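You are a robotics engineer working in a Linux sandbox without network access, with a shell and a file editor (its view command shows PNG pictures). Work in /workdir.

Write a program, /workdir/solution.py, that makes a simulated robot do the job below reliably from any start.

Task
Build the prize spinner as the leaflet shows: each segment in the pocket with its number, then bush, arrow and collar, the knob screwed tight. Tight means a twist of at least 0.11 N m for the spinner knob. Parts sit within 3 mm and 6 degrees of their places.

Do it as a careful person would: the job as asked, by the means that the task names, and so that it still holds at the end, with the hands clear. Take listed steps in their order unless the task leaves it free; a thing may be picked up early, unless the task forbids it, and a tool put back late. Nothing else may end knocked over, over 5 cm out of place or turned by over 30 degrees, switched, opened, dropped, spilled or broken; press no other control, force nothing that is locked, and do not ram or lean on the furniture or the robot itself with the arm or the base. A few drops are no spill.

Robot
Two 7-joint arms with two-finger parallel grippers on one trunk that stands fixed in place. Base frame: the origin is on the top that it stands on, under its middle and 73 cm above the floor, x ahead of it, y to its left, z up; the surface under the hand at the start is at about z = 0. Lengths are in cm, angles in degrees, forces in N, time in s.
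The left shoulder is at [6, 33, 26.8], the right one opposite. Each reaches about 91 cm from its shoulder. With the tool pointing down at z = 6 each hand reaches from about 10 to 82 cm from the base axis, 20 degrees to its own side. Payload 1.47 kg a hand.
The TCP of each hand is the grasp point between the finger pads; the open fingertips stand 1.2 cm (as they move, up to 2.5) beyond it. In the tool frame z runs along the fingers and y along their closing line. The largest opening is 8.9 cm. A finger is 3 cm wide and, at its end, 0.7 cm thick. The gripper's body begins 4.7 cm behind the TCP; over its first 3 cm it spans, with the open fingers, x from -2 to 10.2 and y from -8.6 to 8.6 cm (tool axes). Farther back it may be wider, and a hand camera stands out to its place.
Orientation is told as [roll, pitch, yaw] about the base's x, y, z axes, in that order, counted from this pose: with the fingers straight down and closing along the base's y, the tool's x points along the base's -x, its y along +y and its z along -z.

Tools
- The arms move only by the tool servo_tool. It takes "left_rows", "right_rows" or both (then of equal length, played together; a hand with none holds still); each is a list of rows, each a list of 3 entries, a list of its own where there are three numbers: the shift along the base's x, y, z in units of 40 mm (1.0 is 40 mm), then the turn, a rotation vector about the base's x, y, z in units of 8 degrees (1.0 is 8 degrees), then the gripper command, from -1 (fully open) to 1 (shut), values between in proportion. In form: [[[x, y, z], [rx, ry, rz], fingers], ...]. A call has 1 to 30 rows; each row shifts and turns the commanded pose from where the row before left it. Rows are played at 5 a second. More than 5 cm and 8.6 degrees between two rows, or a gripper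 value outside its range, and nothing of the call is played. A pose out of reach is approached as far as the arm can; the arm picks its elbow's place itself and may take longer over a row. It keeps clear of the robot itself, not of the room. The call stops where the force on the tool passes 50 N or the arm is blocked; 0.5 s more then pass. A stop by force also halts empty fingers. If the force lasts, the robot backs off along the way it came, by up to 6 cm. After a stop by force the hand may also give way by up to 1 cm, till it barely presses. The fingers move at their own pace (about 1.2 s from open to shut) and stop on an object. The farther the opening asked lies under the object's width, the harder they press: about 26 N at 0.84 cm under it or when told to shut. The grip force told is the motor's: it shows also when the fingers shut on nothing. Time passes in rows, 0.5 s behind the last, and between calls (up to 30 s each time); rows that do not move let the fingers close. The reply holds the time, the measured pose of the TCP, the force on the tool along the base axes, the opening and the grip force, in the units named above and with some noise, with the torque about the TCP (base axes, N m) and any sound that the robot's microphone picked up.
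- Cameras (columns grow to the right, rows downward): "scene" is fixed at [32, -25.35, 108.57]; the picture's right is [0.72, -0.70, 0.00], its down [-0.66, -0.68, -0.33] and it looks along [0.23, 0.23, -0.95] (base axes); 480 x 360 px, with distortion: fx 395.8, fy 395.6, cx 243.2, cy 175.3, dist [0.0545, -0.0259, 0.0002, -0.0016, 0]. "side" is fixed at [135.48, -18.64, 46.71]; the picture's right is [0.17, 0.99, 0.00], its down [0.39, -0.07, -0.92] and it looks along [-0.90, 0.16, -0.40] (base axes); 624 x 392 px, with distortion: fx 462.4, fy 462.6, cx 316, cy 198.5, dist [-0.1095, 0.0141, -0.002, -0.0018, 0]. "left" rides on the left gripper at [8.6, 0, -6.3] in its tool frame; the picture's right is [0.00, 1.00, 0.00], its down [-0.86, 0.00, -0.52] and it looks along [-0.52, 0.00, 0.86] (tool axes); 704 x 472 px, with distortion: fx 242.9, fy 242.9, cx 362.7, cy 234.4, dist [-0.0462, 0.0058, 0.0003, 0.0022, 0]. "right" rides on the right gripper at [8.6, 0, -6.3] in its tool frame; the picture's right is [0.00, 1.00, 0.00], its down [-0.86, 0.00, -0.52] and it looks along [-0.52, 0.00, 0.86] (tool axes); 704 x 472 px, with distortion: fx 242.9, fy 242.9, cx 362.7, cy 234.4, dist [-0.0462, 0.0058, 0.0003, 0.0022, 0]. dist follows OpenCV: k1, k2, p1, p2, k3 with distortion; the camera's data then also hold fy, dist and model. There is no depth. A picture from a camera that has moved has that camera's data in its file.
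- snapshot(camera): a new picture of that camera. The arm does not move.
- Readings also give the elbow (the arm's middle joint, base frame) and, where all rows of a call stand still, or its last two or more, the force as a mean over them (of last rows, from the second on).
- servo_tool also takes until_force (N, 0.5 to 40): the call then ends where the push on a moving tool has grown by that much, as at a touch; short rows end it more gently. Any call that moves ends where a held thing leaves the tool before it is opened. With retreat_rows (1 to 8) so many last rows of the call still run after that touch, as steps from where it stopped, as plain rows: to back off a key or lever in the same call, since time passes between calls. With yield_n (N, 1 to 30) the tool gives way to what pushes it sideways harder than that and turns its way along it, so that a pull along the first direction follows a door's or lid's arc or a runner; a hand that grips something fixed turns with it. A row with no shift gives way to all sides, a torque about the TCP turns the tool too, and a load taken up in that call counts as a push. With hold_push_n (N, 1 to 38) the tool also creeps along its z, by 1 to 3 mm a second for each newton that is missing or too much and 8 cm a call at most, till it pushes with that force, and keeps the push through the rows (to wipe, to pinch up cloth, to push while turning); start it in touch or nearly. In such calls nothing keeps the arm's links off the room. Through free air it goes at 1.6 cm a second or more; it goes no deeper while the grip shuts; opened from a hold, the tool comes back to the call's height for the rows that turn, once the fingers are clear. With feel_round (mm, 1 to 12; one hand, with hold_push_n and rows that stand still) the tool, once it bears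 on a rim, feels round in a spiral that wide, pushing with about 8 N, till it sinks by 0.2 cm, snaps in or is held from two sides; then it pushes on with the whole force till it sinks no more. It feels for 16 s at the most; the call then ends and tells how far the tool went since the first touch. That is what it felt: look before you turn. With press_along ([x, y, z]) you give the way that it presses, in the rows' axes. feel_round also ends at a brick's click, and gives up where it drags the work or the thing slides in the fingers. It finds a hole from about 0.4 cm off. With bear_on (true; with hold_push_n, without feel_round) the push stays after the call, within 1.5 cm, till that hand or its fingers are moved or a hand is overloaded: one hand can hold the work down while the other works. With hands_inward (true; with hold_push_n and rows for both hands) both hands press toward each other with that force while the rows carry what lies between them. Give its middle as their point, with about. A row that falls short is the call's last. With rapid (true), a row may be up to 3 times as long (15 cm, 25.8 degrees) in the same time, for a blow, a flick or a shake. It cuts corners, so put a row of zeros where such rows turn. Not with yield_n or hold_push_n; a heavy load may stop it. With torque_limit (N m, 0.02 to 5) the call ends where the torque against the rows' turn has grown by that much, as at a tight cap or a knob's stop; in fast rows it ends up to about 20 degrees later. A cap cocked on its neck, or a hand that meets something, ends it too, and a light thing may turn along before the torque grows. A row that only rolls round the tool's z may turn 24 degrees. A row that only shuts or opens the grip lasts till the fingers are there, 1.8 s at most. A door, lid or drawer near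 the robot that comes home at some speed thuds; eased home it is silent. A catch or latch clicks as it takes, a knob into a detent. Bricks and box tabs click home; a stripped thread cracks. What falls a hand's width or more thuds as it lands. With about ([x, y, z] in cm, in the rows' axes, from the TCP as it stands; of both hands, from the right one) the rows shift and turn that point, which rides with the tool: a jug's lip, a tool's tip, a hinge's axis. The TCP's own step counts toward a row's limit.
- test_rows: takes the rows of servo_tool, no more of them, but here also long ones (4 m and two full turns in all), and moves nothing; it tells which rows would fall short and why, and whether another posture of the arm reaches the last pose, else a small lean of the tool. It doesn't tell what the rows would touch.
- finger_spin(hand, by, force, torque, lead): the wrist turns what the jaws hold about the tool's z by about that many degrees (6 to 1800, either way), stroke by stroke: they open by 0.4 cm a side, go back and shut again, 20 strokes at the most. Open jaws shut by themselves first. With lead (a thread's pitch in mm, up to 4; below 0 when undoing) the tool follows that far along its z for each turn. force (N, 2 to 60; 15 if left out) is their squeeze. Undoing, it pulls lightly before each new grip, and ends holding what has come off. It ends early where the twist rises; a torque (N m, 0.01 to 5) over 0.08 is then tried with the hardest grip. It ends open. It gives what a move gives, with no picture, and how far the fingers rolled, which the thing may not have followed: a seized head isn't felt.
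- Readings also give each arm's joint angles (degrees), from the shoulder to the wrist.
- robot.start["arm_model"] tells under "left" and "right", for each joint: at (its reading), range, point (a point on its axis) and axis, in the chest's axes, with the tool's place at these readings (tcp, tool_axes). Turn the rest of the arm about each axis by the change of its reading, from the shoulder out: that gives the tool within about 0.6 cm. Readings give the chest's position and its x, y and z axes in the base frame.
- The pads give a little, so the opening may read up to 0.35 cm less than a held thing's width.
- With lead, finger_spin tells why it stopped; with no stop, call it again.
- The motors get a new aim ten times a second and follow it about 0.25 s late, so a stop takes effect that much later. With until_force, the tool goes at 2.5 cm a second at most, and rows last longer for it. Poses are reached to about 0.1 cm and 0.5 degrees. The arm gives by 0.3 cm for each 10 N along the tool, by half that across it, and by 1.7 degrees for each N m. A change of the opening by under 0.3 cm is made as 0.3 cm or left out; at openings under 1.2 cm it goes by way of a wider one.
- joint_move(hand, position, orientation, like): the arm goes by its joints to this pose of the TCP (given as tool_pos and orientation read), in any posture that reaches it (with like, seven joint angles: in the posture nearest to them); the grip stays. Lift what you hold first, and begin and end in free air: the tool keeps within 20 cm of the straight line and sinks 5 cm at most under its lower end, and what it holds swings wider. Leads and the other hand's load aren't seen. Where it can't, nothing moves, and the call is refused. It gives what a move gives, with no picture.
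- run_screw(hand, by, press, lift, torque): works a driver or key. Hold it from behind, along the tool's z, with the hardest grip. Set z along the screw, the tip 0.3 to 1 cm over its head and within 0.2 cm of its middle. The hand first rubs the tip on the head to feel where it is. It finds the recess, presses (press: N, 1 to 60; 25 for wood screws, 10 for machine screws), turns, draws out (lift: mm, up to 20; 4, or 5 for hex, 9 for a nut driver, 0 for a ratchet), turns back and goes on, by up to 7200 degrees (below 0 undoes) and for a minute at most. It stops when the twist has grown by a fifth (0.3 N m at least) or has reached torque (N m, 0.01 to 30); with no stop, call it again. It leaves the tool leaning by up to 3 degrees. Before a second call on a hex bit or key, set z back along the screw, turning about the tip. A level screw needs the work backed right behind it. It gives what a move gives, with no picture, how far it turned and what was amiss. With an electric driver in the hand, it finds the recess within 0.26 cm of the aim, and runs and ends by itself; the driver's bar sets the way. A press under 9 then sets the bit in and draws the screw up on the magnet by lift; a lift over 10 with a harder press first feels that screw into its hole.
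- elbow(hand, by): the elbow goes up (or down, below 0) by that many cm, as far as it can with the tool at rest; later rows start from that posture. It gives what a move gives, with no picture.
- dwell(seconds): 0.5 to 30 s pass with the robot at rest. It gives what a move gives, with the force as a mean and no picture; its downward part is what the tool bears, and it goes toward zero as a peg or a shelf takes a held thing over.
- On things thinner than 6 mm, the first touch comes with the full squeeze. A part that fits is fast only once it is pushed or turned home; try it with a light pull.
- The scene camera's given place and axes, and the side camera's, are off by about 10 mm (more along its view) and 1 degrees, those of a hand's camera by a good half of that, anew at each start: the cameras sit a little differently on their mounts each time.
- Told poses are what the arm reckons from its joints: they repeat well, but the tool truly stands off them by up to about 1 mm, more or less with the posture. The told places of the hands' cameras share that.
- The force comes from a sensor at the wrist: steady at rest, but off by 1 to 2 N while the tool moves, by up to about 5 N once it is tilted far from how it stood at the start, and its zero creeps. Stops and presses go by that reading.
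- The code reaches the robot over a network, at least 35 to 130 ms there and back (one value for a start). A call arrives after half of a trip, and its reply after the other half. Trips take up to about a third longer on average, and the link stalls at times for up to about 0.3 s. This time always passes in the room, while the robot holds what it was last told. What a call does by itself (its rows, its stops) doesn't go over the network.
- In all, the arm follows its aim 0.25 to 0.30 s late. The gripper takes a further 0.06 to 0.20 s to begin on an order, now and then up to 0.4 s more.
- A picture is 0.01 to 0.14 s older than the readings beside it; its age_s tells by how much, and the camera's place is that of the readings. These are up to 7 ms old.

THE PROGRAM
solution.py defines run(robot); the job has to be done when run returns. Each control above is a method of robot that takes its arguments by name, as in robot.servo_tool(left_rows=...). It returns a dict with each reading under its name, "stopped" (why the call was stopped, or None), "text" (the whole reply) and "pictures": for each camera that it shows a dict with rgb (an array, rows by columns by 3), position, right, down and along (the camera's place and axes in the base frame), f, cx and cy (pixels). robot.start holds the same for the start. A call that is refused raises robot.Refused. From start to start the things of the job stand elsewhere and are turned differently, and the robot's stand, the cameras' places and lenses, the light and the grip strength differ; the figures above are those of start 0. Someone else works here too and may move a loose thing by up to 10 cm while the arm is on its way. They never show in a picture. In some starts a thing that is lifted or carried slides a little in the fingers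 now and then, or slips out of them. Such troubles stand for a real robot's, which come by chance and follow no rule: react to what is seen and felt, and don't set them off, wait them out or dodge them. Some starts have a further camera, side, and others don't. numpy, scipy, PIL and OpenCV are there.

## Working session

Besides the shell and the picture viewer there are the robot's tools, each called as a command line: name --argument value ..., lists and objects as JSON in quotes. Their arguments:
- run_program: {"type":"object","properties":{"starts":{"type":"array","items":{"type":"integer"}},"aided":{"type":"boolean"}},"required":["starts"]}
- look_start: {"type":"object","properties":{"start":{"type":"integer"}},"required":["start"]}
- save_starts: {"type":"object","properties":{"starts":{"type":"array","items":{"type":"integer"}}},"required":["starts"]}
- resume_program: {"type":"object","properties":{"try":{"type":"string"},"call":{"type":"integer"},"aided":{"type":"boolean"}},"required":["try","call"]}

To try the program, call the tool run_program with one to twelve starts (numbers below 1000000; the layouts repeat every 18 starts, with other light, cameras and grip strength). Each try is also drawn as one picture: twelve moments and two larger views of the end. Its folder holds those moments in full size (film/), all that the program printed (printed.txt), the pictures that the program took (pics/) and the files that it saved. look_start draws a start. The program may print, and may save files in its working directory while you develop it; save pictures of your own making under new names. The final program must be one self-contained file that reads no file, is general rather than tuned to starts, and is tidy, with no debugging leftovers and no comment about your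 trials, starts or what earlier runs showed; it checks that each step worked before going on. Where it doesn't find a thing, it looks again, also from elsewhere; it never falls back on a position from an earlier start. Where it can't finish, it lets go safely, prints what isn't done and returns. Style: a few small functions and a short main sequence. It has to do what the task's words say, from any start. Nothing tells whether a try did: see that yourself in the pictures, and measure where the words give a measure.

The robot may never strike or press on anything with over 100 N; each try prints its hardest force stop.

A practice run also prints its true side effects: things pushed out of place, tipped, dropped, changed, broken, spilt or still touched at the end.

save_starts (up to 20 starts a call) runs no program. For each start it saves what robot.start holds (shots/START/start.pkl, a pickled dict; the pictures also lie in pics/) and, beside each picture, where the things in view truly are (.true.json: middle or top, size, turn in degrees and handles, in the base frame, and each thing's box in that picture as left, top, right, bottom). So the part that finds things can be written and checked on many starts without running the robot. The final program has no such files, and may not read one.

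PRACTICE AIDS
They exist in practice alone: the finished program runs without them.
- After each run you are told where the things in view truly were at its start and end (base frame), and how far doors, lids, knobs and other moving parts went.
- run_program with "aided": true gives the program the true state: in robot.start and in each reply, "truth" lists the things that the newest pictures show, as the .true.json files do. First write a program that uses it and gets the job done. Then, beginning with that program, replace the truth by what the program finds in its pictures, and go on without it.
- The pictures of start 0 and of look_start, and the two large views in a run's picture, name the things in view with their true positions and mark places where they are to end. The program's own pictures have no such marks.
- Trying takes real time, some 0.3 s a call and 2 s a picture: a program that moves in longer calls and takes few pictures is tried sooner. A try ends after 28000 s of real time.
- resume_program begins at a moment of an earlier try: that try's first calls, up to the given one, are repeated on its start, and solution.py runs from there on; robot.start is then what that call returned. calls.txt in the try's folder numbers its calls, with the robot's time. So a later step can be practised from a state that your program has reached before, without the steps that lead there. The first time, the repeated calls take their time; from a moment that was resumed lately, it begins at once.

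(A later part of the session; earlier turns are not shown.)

```bash
cd /workdir && wc -l src/*.py && cat dev/build.sh && cat src/a_head.py src/b_parts.py
```

```text
   97 src/a_head.py
  162 src/b_parts.py
  218 src/c_vision.py
  217 src/d_arm.py
  231 src/e_bench.py
  352 src/f_skills.py
   31 src/g_main.py
 1308 total
#!/bin/sh
# build.sh MAIN : development build with logging
cd /workdir; cat src/[a-f]*.py ${1:-src/g_main.py} dev/z_debug.py > solution.py; python3 -c "import ast;ast.parse(open('solution.py').read())"
mkdir -p /tmp/smoke && cd /tmp/smoke && python3 - <<'P'
import runpy,pickle,builtins,symtable
g=runpy.run_path('/workdir/solution.py')
def walk(t):
    for s in t.get_symbols():
        if t.get_name()!='top' and s.is_global() and s.is_referenced() and s.get_name() not in g and not hasattr(builtins,s.get_name()): print('UNDEFINED',s.get_name(),t.get_name())
    for c in t.get_children(): walk(c)
walk(symtable.symtable(open('/workdir/solution.py').read(),'s','exec'))
if 'note' in g: g['note']('x',1.234); g['print']('y')
P
"""Builds the prize spinner: eight segments, then bush, arrow, collar and knob.

Lengths are in cm, angles in degrees, poses are 4 x 4 matrices in the base frame.
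"""
from contextlib import suppress
from dataclasses import dataclass

import cv2
import numpy as np
from scipy.ndimage import gaussian_filter1d
from scipy.spatial.transform import Rotation


class Trouble(Exception):
    """A step did not work; the message says which."""


class Unreachable(Trouble):
    """No hand can get to a place."""


# ---------------------------------------------------------------- poses

def shift(x=0.0, y=0.0, z=0.0):
    pose = np.eye(4)
    pose[:3, 3] = x, y, z
    return pose


def turn(x=0.0, y=0.0, z=0.0):
    pose = np.eye(4)
    pose[:3, :3] = Rotation.from_rotvec([x, y, z], degrees=True).as_matrix()
    return pose


def nudge(six):
    return shift(*six[:3]) @ turn(*six[3:])


def inverse(pose):
    return np.linalg.inv(pose)


def carry(pose, points):
    """Points (n, 3) moved by one pose or by each of a stack of poses."""
    return points @ np.swapaxes(pose[..., :3, :3], -1, -2) + pose[..., None, :3, 3]


def turn_between(a, b):
    """Rotation vector, in the outer frame, that takes pose a to pose b."""
    return Rotation.from_matrix(b[..., :3, :3] @ np.swapaxes(a[..., :3, :3], -1, -2)).as_rotvec(degrees=True)


def between(a, b, count):
    """Poses along the straight way from a to b."""
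    return np.array([shift(*a[:3, 3] + share * (b - a)[:3, 3]) @ turn(*share * turn_between(a, b)) @ shift(*-a[:3, 3]) @ a
                     for share in np.linspace(0, 1, count)])


def apart(a, b):
    return np.linalg.norm(a[:3, 3] - b[:3, 3])


def distance(poses, pose):
    """How far poses are from one, five degrees counting as a centimetre."""
    return (np.linalg.norm(poses[..., :3, 3] - pose[..., :3, 3], axis=-1)
            + np.linalg.norm(turn_between(poses, pose), axis=-1) / 5)


def lean(pose):
    """Angle between the pose's z and straight up."""
    return np.degrees(np.arccos(np.clip(pose[..., 2, 2], -1, 1)))


def heading(pose):
    return np.degrees(np.arctan2(pose[1, 0], pose[0, 0]))


def wrapped(angle):
    return (angle + 180) % 360 - 180


def lattice(xs, ys, zs):
    return np.stack(np.meshgrid(xs, ys, zs), -1).reshape(-1, 3).astype(float)


def arc(radius, degrees):
    return radius * np.c_[np.cos(np.radians(degrees)), np.sin(np.radians(degrees))]


def prism(outline, *heights):
    return np.vstack([np.c_[outline, np.full(len(outline), z)] for z in heights])


def cylinder(radius, *heights, sides=32):
    return prism(arc(radius, np.arange(sides) * 360 / sides), *heights)

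# ---------------------------------------------------------------- the kit

BOARD_TOP, POCKET_FLOOR, RIM_TOP, SPINDLE_TOP = 0.9, 2.3, 2.8, 8.5
PEG_CIRCLE = 6.55
ANYWHERE = np.array([3, 3, 3, 40, 40, 40])
LEVEL = np.array([3, 3, 0.002, 0.01, 0.01, 40])


def white(rgb):
    return rgb.min(-1)


def bright(rgb):
    return rgb.max(-1)


def black(rgb):
    return 255 - rgb.max(-1)


def vivid(rgb):
    return 400 * (1 - rgb.min(-1) / (rgb.max(-1) + 5))


def grey(rgb):
    return -vivid(rgb)


def tint(hue, spread, palest):
    """How much each pixel of a white-balanced picture looks like a paint."""
    def likeness(rgb):
        hues, saturations, _ = cv2.split(cv2.cvtColor(cv2.blur(rgb, (2, 2)), cv2.COLOR_RGB2HSV))
        return 255 * np.exp(-0.5 * (wrapped(hues - hue) / spread) ** 2) * np.clip((saturations - palest) / 0.15, 0, 1)
    return likeness


def circle(radius, height, count=36):
    """Points and tangents of a circle that encloses the colour sought when seen from above."""
    angles = np.arange(count) * 360 / count
    return prism(arc(radius, angles), height), prism(arc(1, angles - 90), 0)


class Board:
    """The kit's board, framed at the middle of its top; leaflet and party favours stand behind its far long edge."""
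    solids = [lattice([-34, 34], [-16, 16], [0]), lattice([-31.5, -3], [23.2, 34], [12.6])] + [
        lattice([-4, 40], [17.2 + back, 39], [min(26.6, 2 * back)]) for back in np.arange(0, 14, 0.5)]

    def edges(self, view, pose):
        corners = prism(np.array([[34, 16], [34, -16], [-34, -16], [-34, 16], [34, 16]]), 0)
        points = np.vstack([np.linspace(a, b, 60) for a, b in zip(corners, corners[1:])])
        return [(points, np.repeat(np.diff(corners, axis=0) / 50, 60, 0), grey)]


class Base:
    """The spinner's base. Its frame stands on the board under the spindle, with pocket 3 along x."""
    solids = [cylinder(12.2, RIM_TOP - BOARD_TOP), lattice([-2, 2], [-13.2, -12], [2.4]),
              cylinder(0.4, SPINDLE_TOP - BOARD_TOP)]

    def __init__(self):
        angles = np.arange(1.5, 360, 3)
        outer, inner = angles[np.abs(angles - 270) > 15], angles[np.abs(angles % 45 - 22.5) > 4]
        points, tangents = [arc(12.22, outer), arc(10.98, inner)], [-arc(1, outer + 90), arc(1, inner + 90)]
        for rib in np.arange(22.5, 360, 45):
            for side in (1, -1):
                points.append(np.linspace(3.2, 10.2, 12)[:, None] * arc(1, rib) + arc(0.14 * side, rib + 90))
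                tangents.append(np.tile(arc(side, rib), (12, 1)))
        self.lines = prism(np.vstack(points), RIM_TOP - BOARD_TOP), prism(np.vstack(tangents), 0)

    def edges(self, view, pose):
        return [(*self.lines, white)]


@dataclass(eq=False)
class Part:
    """A loose part. Its frame stands on its underside, on the axis of the round piece by which it is held."""
    name: str
    colour: object
    pieces: list
    radius: float
    held: tuple
    rests: list
    covers: tuple = ()
    bore: float = 0.0
    outline: object = None
    wall: float = 0.0

    @property
    def solids(self):
        return self.pieces + list(self.covers)

    @property
    def reach(self):
        return np.linalg.norm(np.vstack(self.pieces)[:, :2], axis=1).max()

    @property
    def opening(self):
        return 2 * self.radius + 1.3

    @property
    def fingertips(self):
        """The ends of the fingers as they close on the part, in the tool frame."""
        tip, gap = fingertip(2 * self.radius), self.opening / 2
        return np.vstack([lattice(np.linspace(-1.5, 1.5, 7), np.outer([1, -1], [self.radius, gap + 0.7]), [tip]),
                          lattice([-1.5, 1.5], [gap, -gap], tip - np.arange(0.4, 2, 0.4))])

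    @property
    def middle(self):
        return np.array([0, 0, self.pieces[0][:, 2].max() / 2])

    def centre(self, pose):
        return carry(pose, self.middle[None])[0]

    def edges(self, view, pose):
        found = [(*silhouette(view, pose, self.pieces, self.covers), self.outline, self.wall)]
        eye = carry(inverse(pose), view.camera[None, :3, 3])[0]
        if self.bore and abs(eye[2]) > 0.35 * np.linalg.norm(eye):
            side = np.sign(eye[2])
            points, tangents = circle(self.radius, self.held[1] * (side > 0))
            near = points[:, :2] @ eye[:2] > self.radius ** 2
            found.append((points[near], side * tangents[near], None))
            points, tangents = circle(self.bore, self.held[1] * (side > 0), 24)
            found.append((points, -side * tangents, bright))
        return found


def spun(step, tilts=(0,)):
    return [turn(z=yaw) @ turn(y=tilt) for tilt in tilts for yaw in range(0, 360, step)]


def segment(name, colour):
    outline = np.vstack([arc(10.84, np.linspace(-21.3, 21.3, 9)), [[2.66, 0.86], [2.66, -0.86]]]) - [PEG_CIRCLE, 0]
    return Part(name + " segment", colour, [prism(outline, 0, 0.6)], 0.7, (0.6, 2.2), spun(15),
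                covers=(cylinder(0.72, 0.6, 2.2),), outline=colour, wall=0.6)


RED, BRASS = tint(3, 9, 0.3), tint(41, 10, 0.48)
BOARD, BASE = Board(), Base()
SEGMENTS = [segment("red", RED), segment("yellow", tint(47, 6, 0.43)), segment("blue", tint(217, 15, 0.2)),
            segment("orange", tint(21, 6, 0.43)), segment("green", tint(114, 20, 0.18)),
            segment("pink", tint(344, 9, 0.2)), segment("teal", tint(176, 14, 0.2)),
            segment("purple", tint(278, 18, 0.18))]
BUSH = Part("bush", BRASS, [cylinder(1.1, 0, 2.2)], 1.1, (0, 2.2), [np.eye(4)] + spun(45, (35, 90)),
            bore=0.45, outline=vivid)
ARROW = Part("arrow", black, [cylinder(1.2, 0, 1.4), lattice([-4.75, 7.3], [-0.5, 0.5], [0, 0.3]),
                              prism(np.array([[7.2, 1.4], [7.2, -1.4], [10.2, 0]]), 0, 0.3),
                              np.vstack([lattice([-7.8, -5.8], [-1.5, 1.5], [0, 0.3]),
                                         lattice([-4.65], [-0.5, 0.5], [0, 0.3])])], 1.2, (0, 1.4), spun(8), bore=0.42)
COLLAR = Part("collar", white, [cylinder(1.0, 0, 1.0)], 1.0, (0, 1.0), [np.eye(4)] + spun(45, (45, 90)), bore=0.43)
KNOB = Part("knob", RED, [np.vstack([cylinder(1.6, 0.05, 1.28, sides=10), cylinder(1.1, 1.65, sides=10), [[0, 0, 1.8]]])],
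            1.52, (0, 1.3), spun(180) + spun(45, (30,)), outline=RED)
PARTS, ROUND = SEGMENTS + [BUSH, ARROW, COLLAR, KNOB], (BUSH, COLLAR, KNOB)

SEATS = {BUSH: 2.9, ARROW: 5.1, COLLAR: 6.5, KNOB: 7.5}


def seat(base, part):
    """The pose in which a part is to end."""
    if part in SEGMENTS:
        return base @ turn(z=90 - 45 * SEGMENTS.index(part)) @ shift(PEG_CIRCLE, 0, POCKET_FLOOR - BOARD_TOP)
    return base @ shift(z=SEATS[part] - BOARD_TOP)
```

```bash
cd /workdir && cat src/d_arm.py
```

```text
# ---------------------------------------------------------------- the hand and the room it needs

DOWN = turn(y=180)
CAMERA = shift(8.61, 0, -6.3) @ turn(y=-31.15) @ turn(z=90)
OPEN, REFUSED = 8.9, "refused"
POSTS = [cylinder(5.5, 60), cylinder(7, 35) + [6, 33, 0], cylinder(7, 35) + [6, -33, 0]]
HAND_BODY = np.vstack([lattice([-2.6, 0, 2.6], [-5, -2.5, 0, 2.5, 5], [-4.5]),
                       lattice([-3.7, 3.7], [-5.2, 0, 5.2], [-10, -15]),
                       lattice([-5.7], [-1.9, 0, 1.9], [-7.4, -9.4, -11.4]),
                       lattice([7.5, 10.3], [-1.6, 0, 1.6], [-5.6]),
                       lattice([11.3], [-1.6, 1.6], [-8.2])])


def fingertip(width):
    """How far the fingertips stand beyond the TCP at this opening."""
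    return np.interp(width, [0, 1.3, 3, 4, 6, OPEN], [2.45, 2.53, 2.49, 2.4, 2.11, 1.21])


def finger_pieces(width):
    """Pad, back and knuckle of each finger as convex pieces in the tool frame."""
    gap, tip = width / 2, fingertip(width)
    across = np.linspace(-1.5, 1.5, 7)
    one = [lattice(across, [gap, gap + 0.7], tip - np.linspace(0, 4.2, 7)),
           lattice(across, [gap + 0.7, gap + 1.3], tip - np.linspace(1.6, 4.6, 4)),
           np.vstack([lattice([-1.5, 1.5], [gap, gap + 2], [tip - 4]),
                      lattice([-1.5, 1.5], [0, 5.3 + 0.4 * width], [-5])])]
    return one + [piece * [1, -1, 1] for piece in one]


class Ground:
    """Height map of all that the hand has to stay above."""
    CELLS, CORNER, SIZE = 8, np.array([-20, -70]), (140, 140)

    def __init__(self):
        self.heights = np.zeros(np.multiply(self.SIZE, self.CELLS), np.float32)
        self.wide = None

    def add(self, points):
        """Raises the map to the top of a convex piece, sloping as its highest points do."""
        cells = np.round((points[:, :2] - self.CORNER) * self.CELLS).astype(np.int32)
        low = np.maximum(cells.min(0) - 2, 0)
        window = self.heights[low[1]:max(cells[:, 1].max() + 3, 0), low[0]:max(cells[:, 0].max() + 3, 0)]
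        if window.size:
            patch = np.zeros_like(window)
            cv2.fillConvexPoly(patch, cv2.convexHull(cells - low.astype(np.int32)), float(points[:, 2].max()))
            np.maximum(window, cv2.dilate(patch, np.ones((3, 3), np.uint8)), out=window)
        self.wide = None

    def under(self, points, wide=False):
        """Height of the map under each point; wide keeps 1.5 cm off to the sides, too."""
        if wide and self.wide is None:
            self.wide = cv2.dilate(self.heights, np.ones((3 * self.CELLS + 1,) * 2, np.uint8))
        cells = np.clip(np.round((points[..., :2] - self.CORNER) * self.CELLS).astype(int), 0, len(self.heights) - 1)
        return (self.wide if wide else self.heights)[cells[..., 1], cells[..., 0]]

    def gap(self, points, wide=False):
        """Least height of each set of points over the map."""
        return (points[..., 2] - self.under(points, wide)).min(-1)


class Arm:
    """One arm: its readings, its kinematics and its moves."""

    def __init__(self, robot, side):
        self.robot, self.side, self.sign = robot, side, 1 if side == "left" else -1
        model, chest = robot.start["arm_model"][side], np.array(robot.start["chest position"])
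        self.at, self.axes = np.array(model["at"]), np.array(model["axis"])
        self.points = np.array(model["point"]) + chest
        self.tool = shift(*(model["tcp"] + chest))
        self.tool[:3, :3] = np.array(model["tool_axes"]).T
        self.lens, self.gains, self.bias = np.eye(4), np.ones(3), np.zeros(3)
        self.home = shift(28, 33 * self.sign, 40) @ turn(z=130 * self.sign) @ DOWN
        self.opening, self.part, self.hold, self.missed = OPEN, None, None, []
        self.read(robot.start)

    def read(self, reply):
        self.reply = reply; self.force = np.array(reply[self.side + '_ft_force']); self.torque = np.array(reply[self.side + '_torque'])  # DEV
        angles = Rotation.from_euler("xyz", reply[self.side + "_orientation"], degrees=True)
        self.pose = shift(*reply[self.side + "_tool_pos"] + self.bias) @ turn(*angles.as_rotvec(degrees=True)) @ DOWN
        self.joints = np.array(reply[self.side + "_joint angles"])
        self.width, self.twist = reply[self.side + "_width"], reply[self.side + "_torque"][2]
        return reply

    def order(self, control, **arguments):
        """Calls a control that moves the arm; gives the reason if it was stopped."""
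        try:
            return self.read(getattr(self.robot, control)(**arguments))["stopped"]
        except self.robot.Refused:
            return REFUSED

    def forward(self, joints):
        """Tool poses, joint points and joint axes for a stack of postures."""
        link = np.tile(np.eye(4), (len(joints), 1, 1))
        points, axes = [], []
        for point, axis, angles in zip(self.points, self.axes, (joints - self.at).T):
            points.append(link[:, :3, :3] @ point + link[:, :3, 3])
            axes.append(link[:, :3, :3] @ axis)
            step = np.tile(np.eye(4), (len(joints), 1, 1))
            step[:, :3, :3] = Rotation.from_rotvec(np.outer(angles, axis), degrees=True).as_matrix()
            step[:, :3, 3] = point - step[:, :3, :3] @ point
            link = link @ step
        return link @ self.tool, np.stack(points, 1), np.stack(axes, 1)

    def solve(self, poses):
        """Elbow-up postures for a stack of poses, and how far each stays from the joints' ends."""
        reach = poses[:, :3, 3] - 20 * poses[:, :3, 2] - self.points[0]
        joints = np.tile([0.0, 20, 0, 100, 0, 50, 0], (len(poses), 1))
        joints[:, 0] = np.degrees(np.arctan2(reach[:, 1], reach[:, 0])) * np.sign(self.axes[0, 2])
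        now, _, axes = self.forward(joints)
        joints[:, 6] = (turn_between(now, poses) * axes[:, 6]).sum(1)
        free = [0, 1, 3, 4, 5, 6]
        for _ in range(16):
            now, points, axes = self.forward(joints)
            miss = np.c_[poses[:, :3, 3] - now[:, :3, 3], 30 * np.radians(turn_between(now, poses))]
            slope = np.concatenate([np.cross(axes, now[:, None, :3, 3] - points), 30 * axes], 2)[:, free]
            step = np.degrees(np.linalg.solve(slope @ slope.transpose(0, 2, 1) + np.eye(6), slope @ miss[..., None]))
            joints[:, free] += step[..., 0] * np.minimum(1, 25 / (np.abs(step).max(1) + 1e-9))
        joints[:, 6] = wrapped(joints[:, 6])
        low, high = [-150, -100, -1, 34, -130, 8, -162], [150, 100, 1, 176, 130, 165, 162]
        slack = np.minimum(joints - low, high - joints)[:, free].min(1)
        return joints, np.where(np.linalg.norm(miss, axis=1) < 0.1, slack, -90)

    def unwinding(self, pose):
        """The turn about the vertical that leaves the wrist of a hand pointing down room for a clockwise stroke."""
        return turn(z=80 - self.sign * self.solve(pose[None])[0][0, 6])

    def room(self, poses, joints, ground):
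        """How far the hand's body and the arm stay over the ground and off the robot's middle post."""
        points = self.forward(joints)[1]
        links = np.concatenate([np.linspace(points[:, 3], points[:, 4], 5, axis=1),
                                carry(poses, lattice([0], [0], [-17, -24]))], 1)
        skin = (links[:, :, None] + np.vstack([cylinder(5, -3, sides=6), [[0, 0, -5.5]]])).reshape(len(poses), -1, 3)
        body = carry(poses, HAND_BODY)
        return np.minimum.reduce([ground.gap(np.concatenate([body, skin], 1), wide=True),
                                  np.linalg.norm(links[..., :2], axis=2).min(1) / 2 - 6.5,
                                  np.linalg.norm(body[..., :2], axis=2).min(1) / 2 - 3.5])

    def cost(self, poses, ground, width):
        """How awkward each pose is; infinite where it is out of reach or something is in the way."""
        fingers = ground.gap(carry(poses, np.vstack(finger_pieces(width))))
        fits = (fingers > 0.04) & (ground.gap(carry(poses, HAND_BODY), wide=True) > 0.4)
        cost = np.full(len(poses), np.inf)
        if fits.any():
            joints, slack = self.solve(poses[fits])
            room = self.room(poses[fits], joints, ground)
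            strain = 20 / (np.maximum(slack, 0) + 4) + 3 / np.maximum(room, 0.1) + np.abs(joints[:, 6]) / 300
            cost[fits] = np.where((slack > 0) & (room > 0.4), strain, np.inf)
        across = np.maximum(-self.sign * poses[:, 1, 3] - 0.25 * poses[:, 0, 3] + 6, 0)
        return cost + across / 5 + sum(5 * (distance(poses, missed) < 8) for missed in self.missed)

    def send(self, steps, **options):
        """Plays steps (shift, rotation vector); gives the reason if the call was stopped."""
        fingers = float(np.clip(1 - 2 * self.opening / OPEN, -1, 1))
        rows = [[(np.array(move) / 4).tolist(), (np.array(spin) / 8).tolist(), fingers] for move, spin in steps]
        for first in range(0, len(rows), 30):
            stopped = self.order("servo_tool", **{self.side + "_rows": rows[first:first + 30]}, **options)
            if stopped:
                break
        return stopped

    def step(self, move, spin=(0, 0, 0), stride=2.0, rest=0, **options):
        """Shifts and turns the hand evenly, then stands still for some rows."""
        count = int(max(np.linalg.norm(move) / stride, np.linalg.norm(spin) / 7)) + 1
        still = [(np.zeros(3), np.zeros(3))] * rest
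        return self.send([(np.divide(move, count), np.divide(spin, count))] * count + still, **options)

    def go(self, goal, share=1.0, **options):
        """Goes straight to a pose nearby, or a share of the way."""
        return self.step(share * (goal[:3, 3] - self.pose[:3, 3]), share * turn_between(self.pose, goal), **options)

    def clears(self, poses, ground, load):
        low = np.vstack(finger_pieces(self.width) + list(load))
        return min(ground.gap(carry(poses, low), wide=True).min(),
                   ground.gap(carry(poses, HAND_BODY), wide=True).min()) > 0.8

    def swing(self, first, last, splits=2):
        """Goes from one posture to another by the joints, in halves where the whole way is refused."""
        goal = self.forward(last[None])[0][0]
        angles = Rotation.from_matrix((goal @ inverse(DOWN))[:3, :3]).as_euler("xyz", degrees=True)
        stopped = self.order("joint_move", hand=self.side, position=goal[:3, 3].tolist(), orientation=angles.tolist(),
                             like=last.tolist())
        if stopped == REFUSED and splits:
            note('SPLIT', first, last)
            middle = (first + last) / 2
            return self.swing(first, middle, splits - 1) or self.swing(middle, last, splits - 1)
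        return stopped

    def travel(self, goal, ground, load=()):
        """Goes to a pose over the lowest way that clears the ground; load: held pieces in the tool frame."""
        for height in np.arange(min(self.pose[2, 3], goal[2, 3]), 46):
            up, over = (shift(z=max(0, height - pose[2, 3])) @ pose for pose in (self.pose, goal))
            now, first, last = self.solve(np.array([self.pose, up, over]))[0]
            first = self.joints + wrapped(first - now)
            if self.clears(np.vstack([self.forward(np.linspace(first, last, 40))[0], between(up, over, 40)]), ground, load):
                break
        stopped = apart(self.pose, up) > 0.1 and self.go(up)
        if not stopped and (apart(up, over) > 12 or np.abs(last - first).max() > 25):
            stopped = self.swing(self.joints, last)
        if not stopped and distance(self.pose, over) > 1 and apart(over, goal) > 0.1:
            stopped = self.go(over)
        if stopped or self.go(goal, rest=2) or apart(self.pose, goal) > 0.6:
            note('MISSED', goal[:3, 3], heading(goal), self.pose[:3, 3], self.joints, stopped)
            self.missed += [] if self.part else [goal]
            raise Trouble(f"the {self.side} hand did not get to its place")

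    def look(self):
        """Takes a picture; from then on the hand's place is counted as its camera tells it."""
        view = View(self.robot.snapshot(camera=self.side)["pictures"][self.side], self.lens, self.gains, self.width)
        self.bias, self.pose = self.bias + view.tool[:3, 3] - self.pose[:3, 3], view.tool
        return view

    def grip(self, opening):
        self.opening = opening
        self.send([(np.zeros(3), np.zeros(3))])
```

```bash
cd /workdir && cat src/f_skills.py src/g_main.py
```

```text
# ---------------------------------------------------------------- choosing a grasp

def pinches(part, tilt):
    """Hand poses in the part's frame at one tilt, closing along y, and how poor a grip each gives."""
    low, high = part.held
    tip = fingertip(2 * part.radius)
    offsets = lattice(np.arange(-1.2, 1.3, 0.3), [0], np.arange(0.2, 1.0, 0.1))
    hands = shift(z=(low + high) / 2) @ turn(y=tilt) @ DOWN @ np.array([shift(x, 0, z - tip) for x, _, z in offsets])
    touched = carry(inverse(hands), lattice([0], [0], np.linspace(low, high, 17)))
    share = ((np.abs(touched[..., 0]) < 1.4) & (touched[..., 2] < tip - 0.1)).mean(1)
    faults = 2 * (1 - share) + 0.5 * np.abs(offsets[:, 0]) + max(tilt / 12, -tilt / 6)
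    too_low = carry(leaning(part, tilt) @ hands, part.fingertips)[..., 2].min(1) < low + 0.15
    return hands, np.where((share * (high - low) < 0.55) | too_low, np.inf, faults)


def leaning(part, tilt):
    """How a part held at this tilt is left on the board: upright, leaning so that it rights itself, or on its side."""
    angle = tilt - np.clip(tilt, -20, 50) if part in ROUND else 0
    pose = turn(y=-angle if abs(angle) <= (40 if part is COLLAR else 30) else -90 * np.sign(angle))
    return shift(z=-carry(pose, np.vstack(part.pieces))[:, 2].min()) @ pose


def grasps(part, pose, ground, tilts):
    """The firmest free grasp for each direction: hand poses in the part's frame, their leanings and their faults."""
    found = []
    for tilt in tilts:
        (hands, faults), left = pinches(part, tilt), leaning(part, tilt)
        for way in spun(180 if part is ARROW else 18):
            tries = pose @ way @ hands
            if lean(tries[0] @ DOWN) < 65:
                free = np.where(ground.gap(carry(tries, part.fingertips)) > 0.12, faults, np.inf)
                found.append((way @ hands[free.argmin()], left @ inverse(way), free.min() + lean(left) / 6))
    return [np.array(column) for column in zip(*found)]


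def plan(bench, part, goals, tilts):
    """The arm, grasp and goal with which a part is best taken from where it lies to one of the goals."""
    pose, ground, opening = bench.places[part], bench.ground(without=part), part.opening
    hands, leanings, faults = grasps(part, pose, ground, tilts)
    best = np.inf, None
    for arm in bench.arms:
        costs = faults + distance(pose @ hands, arm.pose) / 80 + np.maximum(
            arm.cost(pose @ hands, ground, opening), arm.cost(pose @ hands @ shift(z=-4), ground, opening))
        order, goal = (index.ravel() for index in np.meshgrid(np.argsort(costs)[:max(12, 400 // len(goals))],
                                                              range(len(goals))))
        left = goals[goal] @ leanings[order] if part in ROUND else goals[goal]
        starts, ends = pose @ hands[order], left @ hands[order]
        totals = costs[order] + arm.cost(shift(z=0.1) @ ends, ground, opening) + distance(starts, ends) / 80
        totals[(lean(left) > 60) & (outward(bench.board, left) < 0.7)] = np.inf
        if totals.min() < best[0]:
            best = totals.min(), (arm, hands[order[totals.argmin()]], left[totals.argmin()])
    STATE['cost'] = best[0]
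    return best[1]


def free_spots(bench, part, count=4):
    """Upright poses on free stretches of the board, well inside its edge."""
    points = carry(bench.board, lattice(np.arange(-27, 28, 2), np.arange(-11, 12, 2), [0]))
    around = np.vstack([cylinder(radius, 0) for radius in np.arange(0.1, part.reach + 2.5, 0.8)])
    heights = bench.ground(without=part).under(points[:, None] + around)
    points = points[(np.abs(heights - BOARD_TOP) < 0.05).all(1)]
    here, chosen = bench.places[part][:3, 3], []
    for point in sorted(points, key=lambda point: np.linalg.norm(point - here) + 1.5 * abs(point[0] - 45)):
        if all(np.linalg.norm(point - other) > 7 for other in chosen):
            chosen.append(point)
    return np.array([shift(*point) @ way for point in chosen[:count] for way in spun(30)]).reshape(-1, 4, 4)


# ---------------------------------------------------------------- handling

TIGHT, PITCH_MM = 0.14, 1.0
IN_HAND = np.array([0.1, 0.1, 0.1, 1, 1, 2])
SLIDES = [shift(x, 0, z + 1.7) @ turn(y=tilt) @ shift(z=-1.7) for x in (-0.3, 0, 0.3) for z in (0, 0.3, 0.6)
          for tilt in (-6, 0, 6)]


def firm(part):
    return np.array([1, 1, 1, 0.1, 0.1, 1]) if part in ROUND else 1


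def holds(arm):
    return arm.part is not None and arm.width > 0.4


def pick(bench, arm, part, grasp):
    """Grips a part where it lies and notes how it sits in the hand."""
    arm.grip(part.opening)
    pose = bench.places[part]
    bench.bring(arm, pose @ grasp @ shift(z=-4))
    pose, support = fit(part, [arm.look()], pose, (10, 6, 4, 3, 2), np.array([0.5, 0.5, 0.02, 0.3, 0.3, 3]))
    note('pre', support, pose[:3, 3] - bench.places[part][:3, 3])
    if support < 0.45:
        raise Trouble(f"the {part.name} is no longer where it was")
    bench.places[part] = pose
    arm.go(pose @ grasp @ shift(z=-2.2))
    if arm.go(pose @ grasp, stride=0.4, until_force=4):
        if apart(arm.pose, pose @ grasp) > 0.35:
            raise Trouble(f"the fingers met something on their way to the {part.name}")
        arm.step([0, 0, 0.12])
    arm.grip(0)
    if abs(arm.width - 2 * part.radius + 0.1) > 0.35:
        raise Trouble(f"the fingers missed the {part.name}")
    view = arm.look()
    pose, support = fit(part, [view], pose, (8, 5, 3, 2, 2), np.array([0.3, 0.3, 0.03, 1, 1, 6]) * firm(part))
    arm.part, arm.hold = part, inverse(view.tool) @ pose
    note('picked', arm.width, support, arm.hold[:3, 3], inverse(grasp)[:3, 3], turn_between(inverse(grasp), arm.hold), 'TRUE', in_tool(arm))


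def bear(bench, arm, pose):
    """Carries the held part to a pose."""
    part = arm.part
    try:
        arm.travel(pose @ inverse(arm.hold), bench.ground(without=part), [carry(arm.hold, piece) for piece in part.solids])
    finally:
        bench.places[part] = arm.pose @ arm.hold
    if not holds(arm):
        raise Trouble(f"the {part.name} slipped out of the fingers")


def sight(arm, view):
    """The held part's pose: where it was in the fingers, unless it plainly has slid."""
    part, freedom = arm.part, IN_HAND * firm(arm.part)
    pose, support = fit(part, [view], view.tool @ arm.hold, (3, 2, 2), freedom)
    first = support  # DEV
    twists, doubt = ([0], 0.2) if part in ROUND else ([-5, 0, 5], 0.05)
    if support < 0.9 - doubt:
        slid = best_fit(part, [view], [view.tool @ slide @ arm.hold @ turn(z=twist) for slide in SLIDES for twist in twists],
                        (7, 4), freedom)
        pose, support = slid if slid[1] > support + doubt else (pose, support)
    note('align', first, support, 'hold change', (inverse(view.tool) @ pose)[:3, 3] - arm.hold[:3, 3], turn_between(arm.hold, inverse(view.tool) @ pose), 'TRUE', in_tool(arm))
    if support < 0.35:
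        raise Trouble(f"the {part.name} is not to be seen over its place")
    arm.hold = inverse(view.tool) @ pose
    return pose


def align(bench, arm, height):
    """Brings the held part over its seat by what the hand's camera shows of both; gives the hand's pose at the seat."""
    part = arm.part
    for _ in range(5):
        view = arm.look()
        pose = sight(arm, view)
        view.hide(pose, part.solids)
        target = seat(measure_base(bench, [view]), part)
        if part in ROUND:
            target = target @ turn(z=heading(inverse(target) @ pose))
        end = target @ inverse(arm.hold)
        note('   miss', target[:2, 3] - pose[:2, 3], turn_between(pose, target))
        if np.linalg.norm(target[:2, 3] - pose[:2, 3]) < 0.06 and np.abs(turn_between(pose, target)).max() < 0.8:
            break
        arm.go(shift(z=height) @ end, share=0.7, rest=2)
    return end


def lower(arm, end, force):
    """Lowers the hand straight until it touches, at last slowly; gives how far above its expected end it stopped."""
    for stride, beyond in (0.2, 0), (0.06, 0.25):
        stopped = arm.step([0, 0, min(end[2, 3] - arm.pose[2, 3] - beyond, 0)], stride=stride, until_force=force)
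        note('lower', arm.pose[2, 3] - end[2, 3], arm.force, arm.torque, bool(stopped))
    return arm.pose[2, 3] - end[2, 3]


def release(bench, arm):
    """Opens a little and draws the hand back."""
    if holds(arm):
        bench.places[arm.part] = arm.pose @ arm.hold
    if arm.opening == 0:
        arm.grip(arm.width + 1.4)
    arm.part = None
    arm.step(-2.5 * arm.pose[:3, 2] + [0, 0, 1.5], rest=2)


def set_down(bench, arm, goal):
    bear(bench, arm, shift(z=2) @ goal)
    lower(arm, goal @ inverse(arm.hold), 3)
    release(bench, arm)


def let_go(bench):
    """Leaves both hands empty; what one still holds is put down on the board or, failing that, right below."""
    for arm in bench.arms:
        if holds(arm):
            goals = free_spots(bench, arm.part)
            ends = goals @ inverse(arm.hold)
            costs = arm.cost(shift(z=0.1) @ ends, bench.ground(without=arm.part), arm.width) + distance(ends, arm.pose) / 80
            with suppress(Trouble):
                if np.isfinite(costs).any():
                    set_down(bench, arm, goals[costs.argmin()])
        if holds(arm):
            arm.step([0, 0, -arm.pose[2, 3]], stride=0.3, until_force=4)
        if arm.opening == 0:
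            release(bench, arm)


def put_in(bench, arm, goal):
    """Lowers the held part into its pocket, down the spindle or, the knob, onto the thread."""
    part = arm.part
    height = 1.1 if part in SEGMENTS else SPINDLE_TOP + 0.5 - goal[2, 3]
    entered, force = (0.27, 5) if part in SEGMENTS else (0.85, 4) if part is KNOB else (height - 1.2, 8)
    if part is KNOB:
        goal = goal @ arm.unwinding(goal @ inverse(arm.hold))
    bear(bench, arm, shift(z=height + 0.8) @ goal)
    for _ in range(3):
        end = align(bench, arm, height)
        gap = lower(arm, end, force)
        arm.look()  # DEV
        if part.bore and 0.4 < gap < entered:
            stopped = arm.step([0, 0, 0], rest=2, hold_push_n=5, feel_round=2, press_along=[0, 0, -1])
            note('FEEL', stopped, arm.pose[:3, 3] - end[:3, 3], arm.reply['text'][-330:].replace('\n', '; '))
        if gap < entered:
            return
        arm.go(shift(z=height) @ end, rest=2)
    raise Trouble(f"the {part.name} does not go into its place")


def in_place(base, part, pose):
    target = seat(base, part)
    note('seated', part.name, (inverse(target) @ pose)[:3, 3], turn_between(target, pose))
    turned = 0 if part in ROUND else np.linalg.norm(turn_between(target, pose))
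    x, y, z = part.centre(pose) - part.centre(target)
    return np.linalg.norm([x, y, max(z, z / 2)]) < 0.25 and turned < 4


def seated(bench, part):
    """Locates the part and says whether it is in its place."""
    views = locate(bench, part)
    pose = bench.places[part]
    return apart(pose, seat(bench.base, part)) < 1 and in_place(measure_base(bench, views), part, pose)


def doubtful(bench, parts):
    """Those of the parts that a look at the whole spinner does not show in their places."""
    views = bench.views_of(bench.base[:3, 3], 23, np.array([[0, 6, 0], [0, -6, 0]]))
    base, found = measure_base(bench, views), []
    for part in reversed(parts):
        mask_stack(bench, views, part, seat(base, part))
        pose, support = fit(part, views, seat(base, part), (6, 4, 3, 2, 2))
        note('overall', part.name, support)
        if support < SURE or not in_place(base, part, pose):
            found.insert(0, part)
    return found


def way_for(bench, part):
    """A plan straight to the part's seat or, where there is none, to a spot where a hand can take it well."""
    if part not in ROUND:
        way = plan(bench, part, seat(bench.base, part)[None], range(-20, 41, 10))
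    else:
        way = lean(bench.places[part]) < 1 and plan(bench, part, seat(bench.base, part) @ np.array(spun(18)), [0])
    if way:
        return True, way
    way = plan(bench, part, free_spots(bench, part), range(-170, 181, 10) if part in ROUND else range(-40, 61, 10))
    if not way:
        raise Trouble(f"no hand can get at the {part.name}")
    return False, way


def take_to_seat(bench, part):
    """Fetches a part and fits it, or first only sets it down in a handier place."""
    direct, (arm, grasp, goal) = way_for(bench, part)
    note('plan', part.name, arm.side, bool(direct), 'tilt', round(lean(grasp @ DOWN)), grasp[:3, 3], goal[:3, 3], lean(goal))
    pick(bench, arm, part, grasp)
    if not direct:
        return set_down(bench, arm, goal)
    put_in(bench, arm, goal)
    if part is KNOB:
        screw(arm, 360)
    release(bench, arm)
    if part is not KNOB:
        bench.places[part] = goal


def screw(arm, angle):
    """Spins the knob down by an angle at most; says whether its twist began to rise."""
    stopped = arm.order("finger_spin", hand=arm.side, by=angle, force=15, torque=TIGHT / 2, lead=PITCH_MM)
    arm.part, arm.opening = None, arm.width
    note('screw', arm.reply['text'][arm.reply['text'].find('fingers rolled'):].replace('\n', '; '), arm.pose[:3, 3], arm.joints, brief('spinner knob'), brief('prize spinner base'), brief('spinner arrow'))
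    return "twist" in (stopped or "")


def nip_up(arm):
    """Turns the knob on in small steps with the hardest grip; says whether the wrist has felt it tight."""
    arm.step([0, 0, 0], rest=3)
    slack, twists = arm.twist, []
    arm.grip(0)
    while len(twists) < 20:
        arm.step([0, 0, 0], [0, 0, -2.5], rest=3)
        twists.append(arm.twist - slack)
        if len(twists) > 1 and min(twists[-2:]) > TIGHT:
            note('NIP', np.array(twists), brief('spinner knob'), brief('prize spinner base'))
            return True
    note('NIP failed', np.array(twists), brief('spinner knob'), brief('prize spinner base'))
    return False


def tighten(bench):
    """Takes the knob on the spindle squarely from above and screws it down; says whether it ended tight."""
    arm, knob = bench.active, bench.places[KNOB]
    hand = shift(*bench.base[:2, 3], knob[2, 3] + 0.3 + fingertip(2 * KNOB.radius)) @ turn(z=heading(knob)) @ DOWN
    hand = hand @ inverse(arm.unwinding(hand))
    arm.grip(KNOB.opening)
    bench.bring(arm, shift(z=2.5) @ hand)
    hand[:2, 3] = carry(measure_base(bench, [arm.look()]), np.array([[0, 0, SPINDLE_TOP - BOARD_TOP]]))[0, :2]
    arm.go(shift(z=2.5) @ hand, share=0.7, rest=2)
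    if arm.go(hand, stride=0.4, until_force=4, rest=2):
        raise Trouble("the fingers met something on their way to the knob")
    tight = screw(arm, 1080) and nip_up(arm)
    release(bench, arm)
    return tight


def aim_arrow(bench):
    """Swings the arrow on the spindle round to its place, with its shaft loosely between the fingers."""
    arm, arrow = bench.active, bench.places[ARROW]
    angle = heading(inverse(arrow) @ bench.base)
    hands = arrow @ shift(5.4, 0, fingertip(1.3) - 0.3) @ np.array(spun(180)) @ DOWN
    hand = hands[np.abs(arm.solve(hands)[0][:, 6]).argmin()]
    arm.grip(3)
    bench.bring(arm, shift(z=2) @ hand)
    if arm.go(hand, stride=0.4, until_force=4):
        raise Trouble("the fingers met something on their way to the arrow")
    arm.grip(1.3)
    for pose in between(arrow, arrow @ turn(z=angle), int(abs(angle) / 10) + 2)[1:]:
        arm.go(pose @ inverse(arrow) @ hand, stride=0.3, rest=2)
    arm.grip(3)
    release(bench, arm)


def install(bench, part):
    """Works on a part until it is seen in its place and, the knob, has been felt tight."""
    tight, upset = part is not KNOB, False
    for _ in range(12):
        try:
            if upset:
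                let_go(bench)
                find_base(bench)
                upset = False
            if seated(bench, part) and tight:
                return
            pose = bench.places[part]
            height = abs(pose[2, 3] - seat(bench.base, part)[2, 3]) if on_spindle(bench, pose) else np.inf
            if part is KNOB and height < 0.8:
                tight = tighten(bench)
            elif part is ARROW and height < 0.2:
                aim_arrow(bench)
            else:
                take_to_seat(bench, part)
        except Trouble as trouble:
            print(f"{trouble}; trying again")
            upset = True
    raise Trouble(f"the {part.name} is not in its place")


# ---------------------------------------------------------------- the job

def get_ready(bench):
    for arm in bench.arms:
        bench.park(arm)
    find_base(bench)
    bench.board = bench.base @ shift(y=-1)
    for arm in bench.arms:
        calibrate(bench, arm)
    survey(bench)
    take_stock(bench)


def run(robot):
    bench, to_do = Bench(robot), list(PARTS)
    checks = {SEGMENTS[-1]: SEGMENTS, KNOB: SEGMENTS + [ARROW]}
    try:
        get_ready(bench)
        while to_do:
            install(bench, to_do[0])
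            part = to_do.pop(0)
            if part in checks:
                to_do[:0] = doubtful(bench, checks.pop(part))
    except Trouble as trouble:
        print(f"Giving up, as {trouble}. Not done: {', '.join(part.name for part in to_do)}.")
    with suppress(Trouble):
        let_go(bench)
    for arm in bench.arms:
        with suppress(Trouble):
            bench.park(arm)
```

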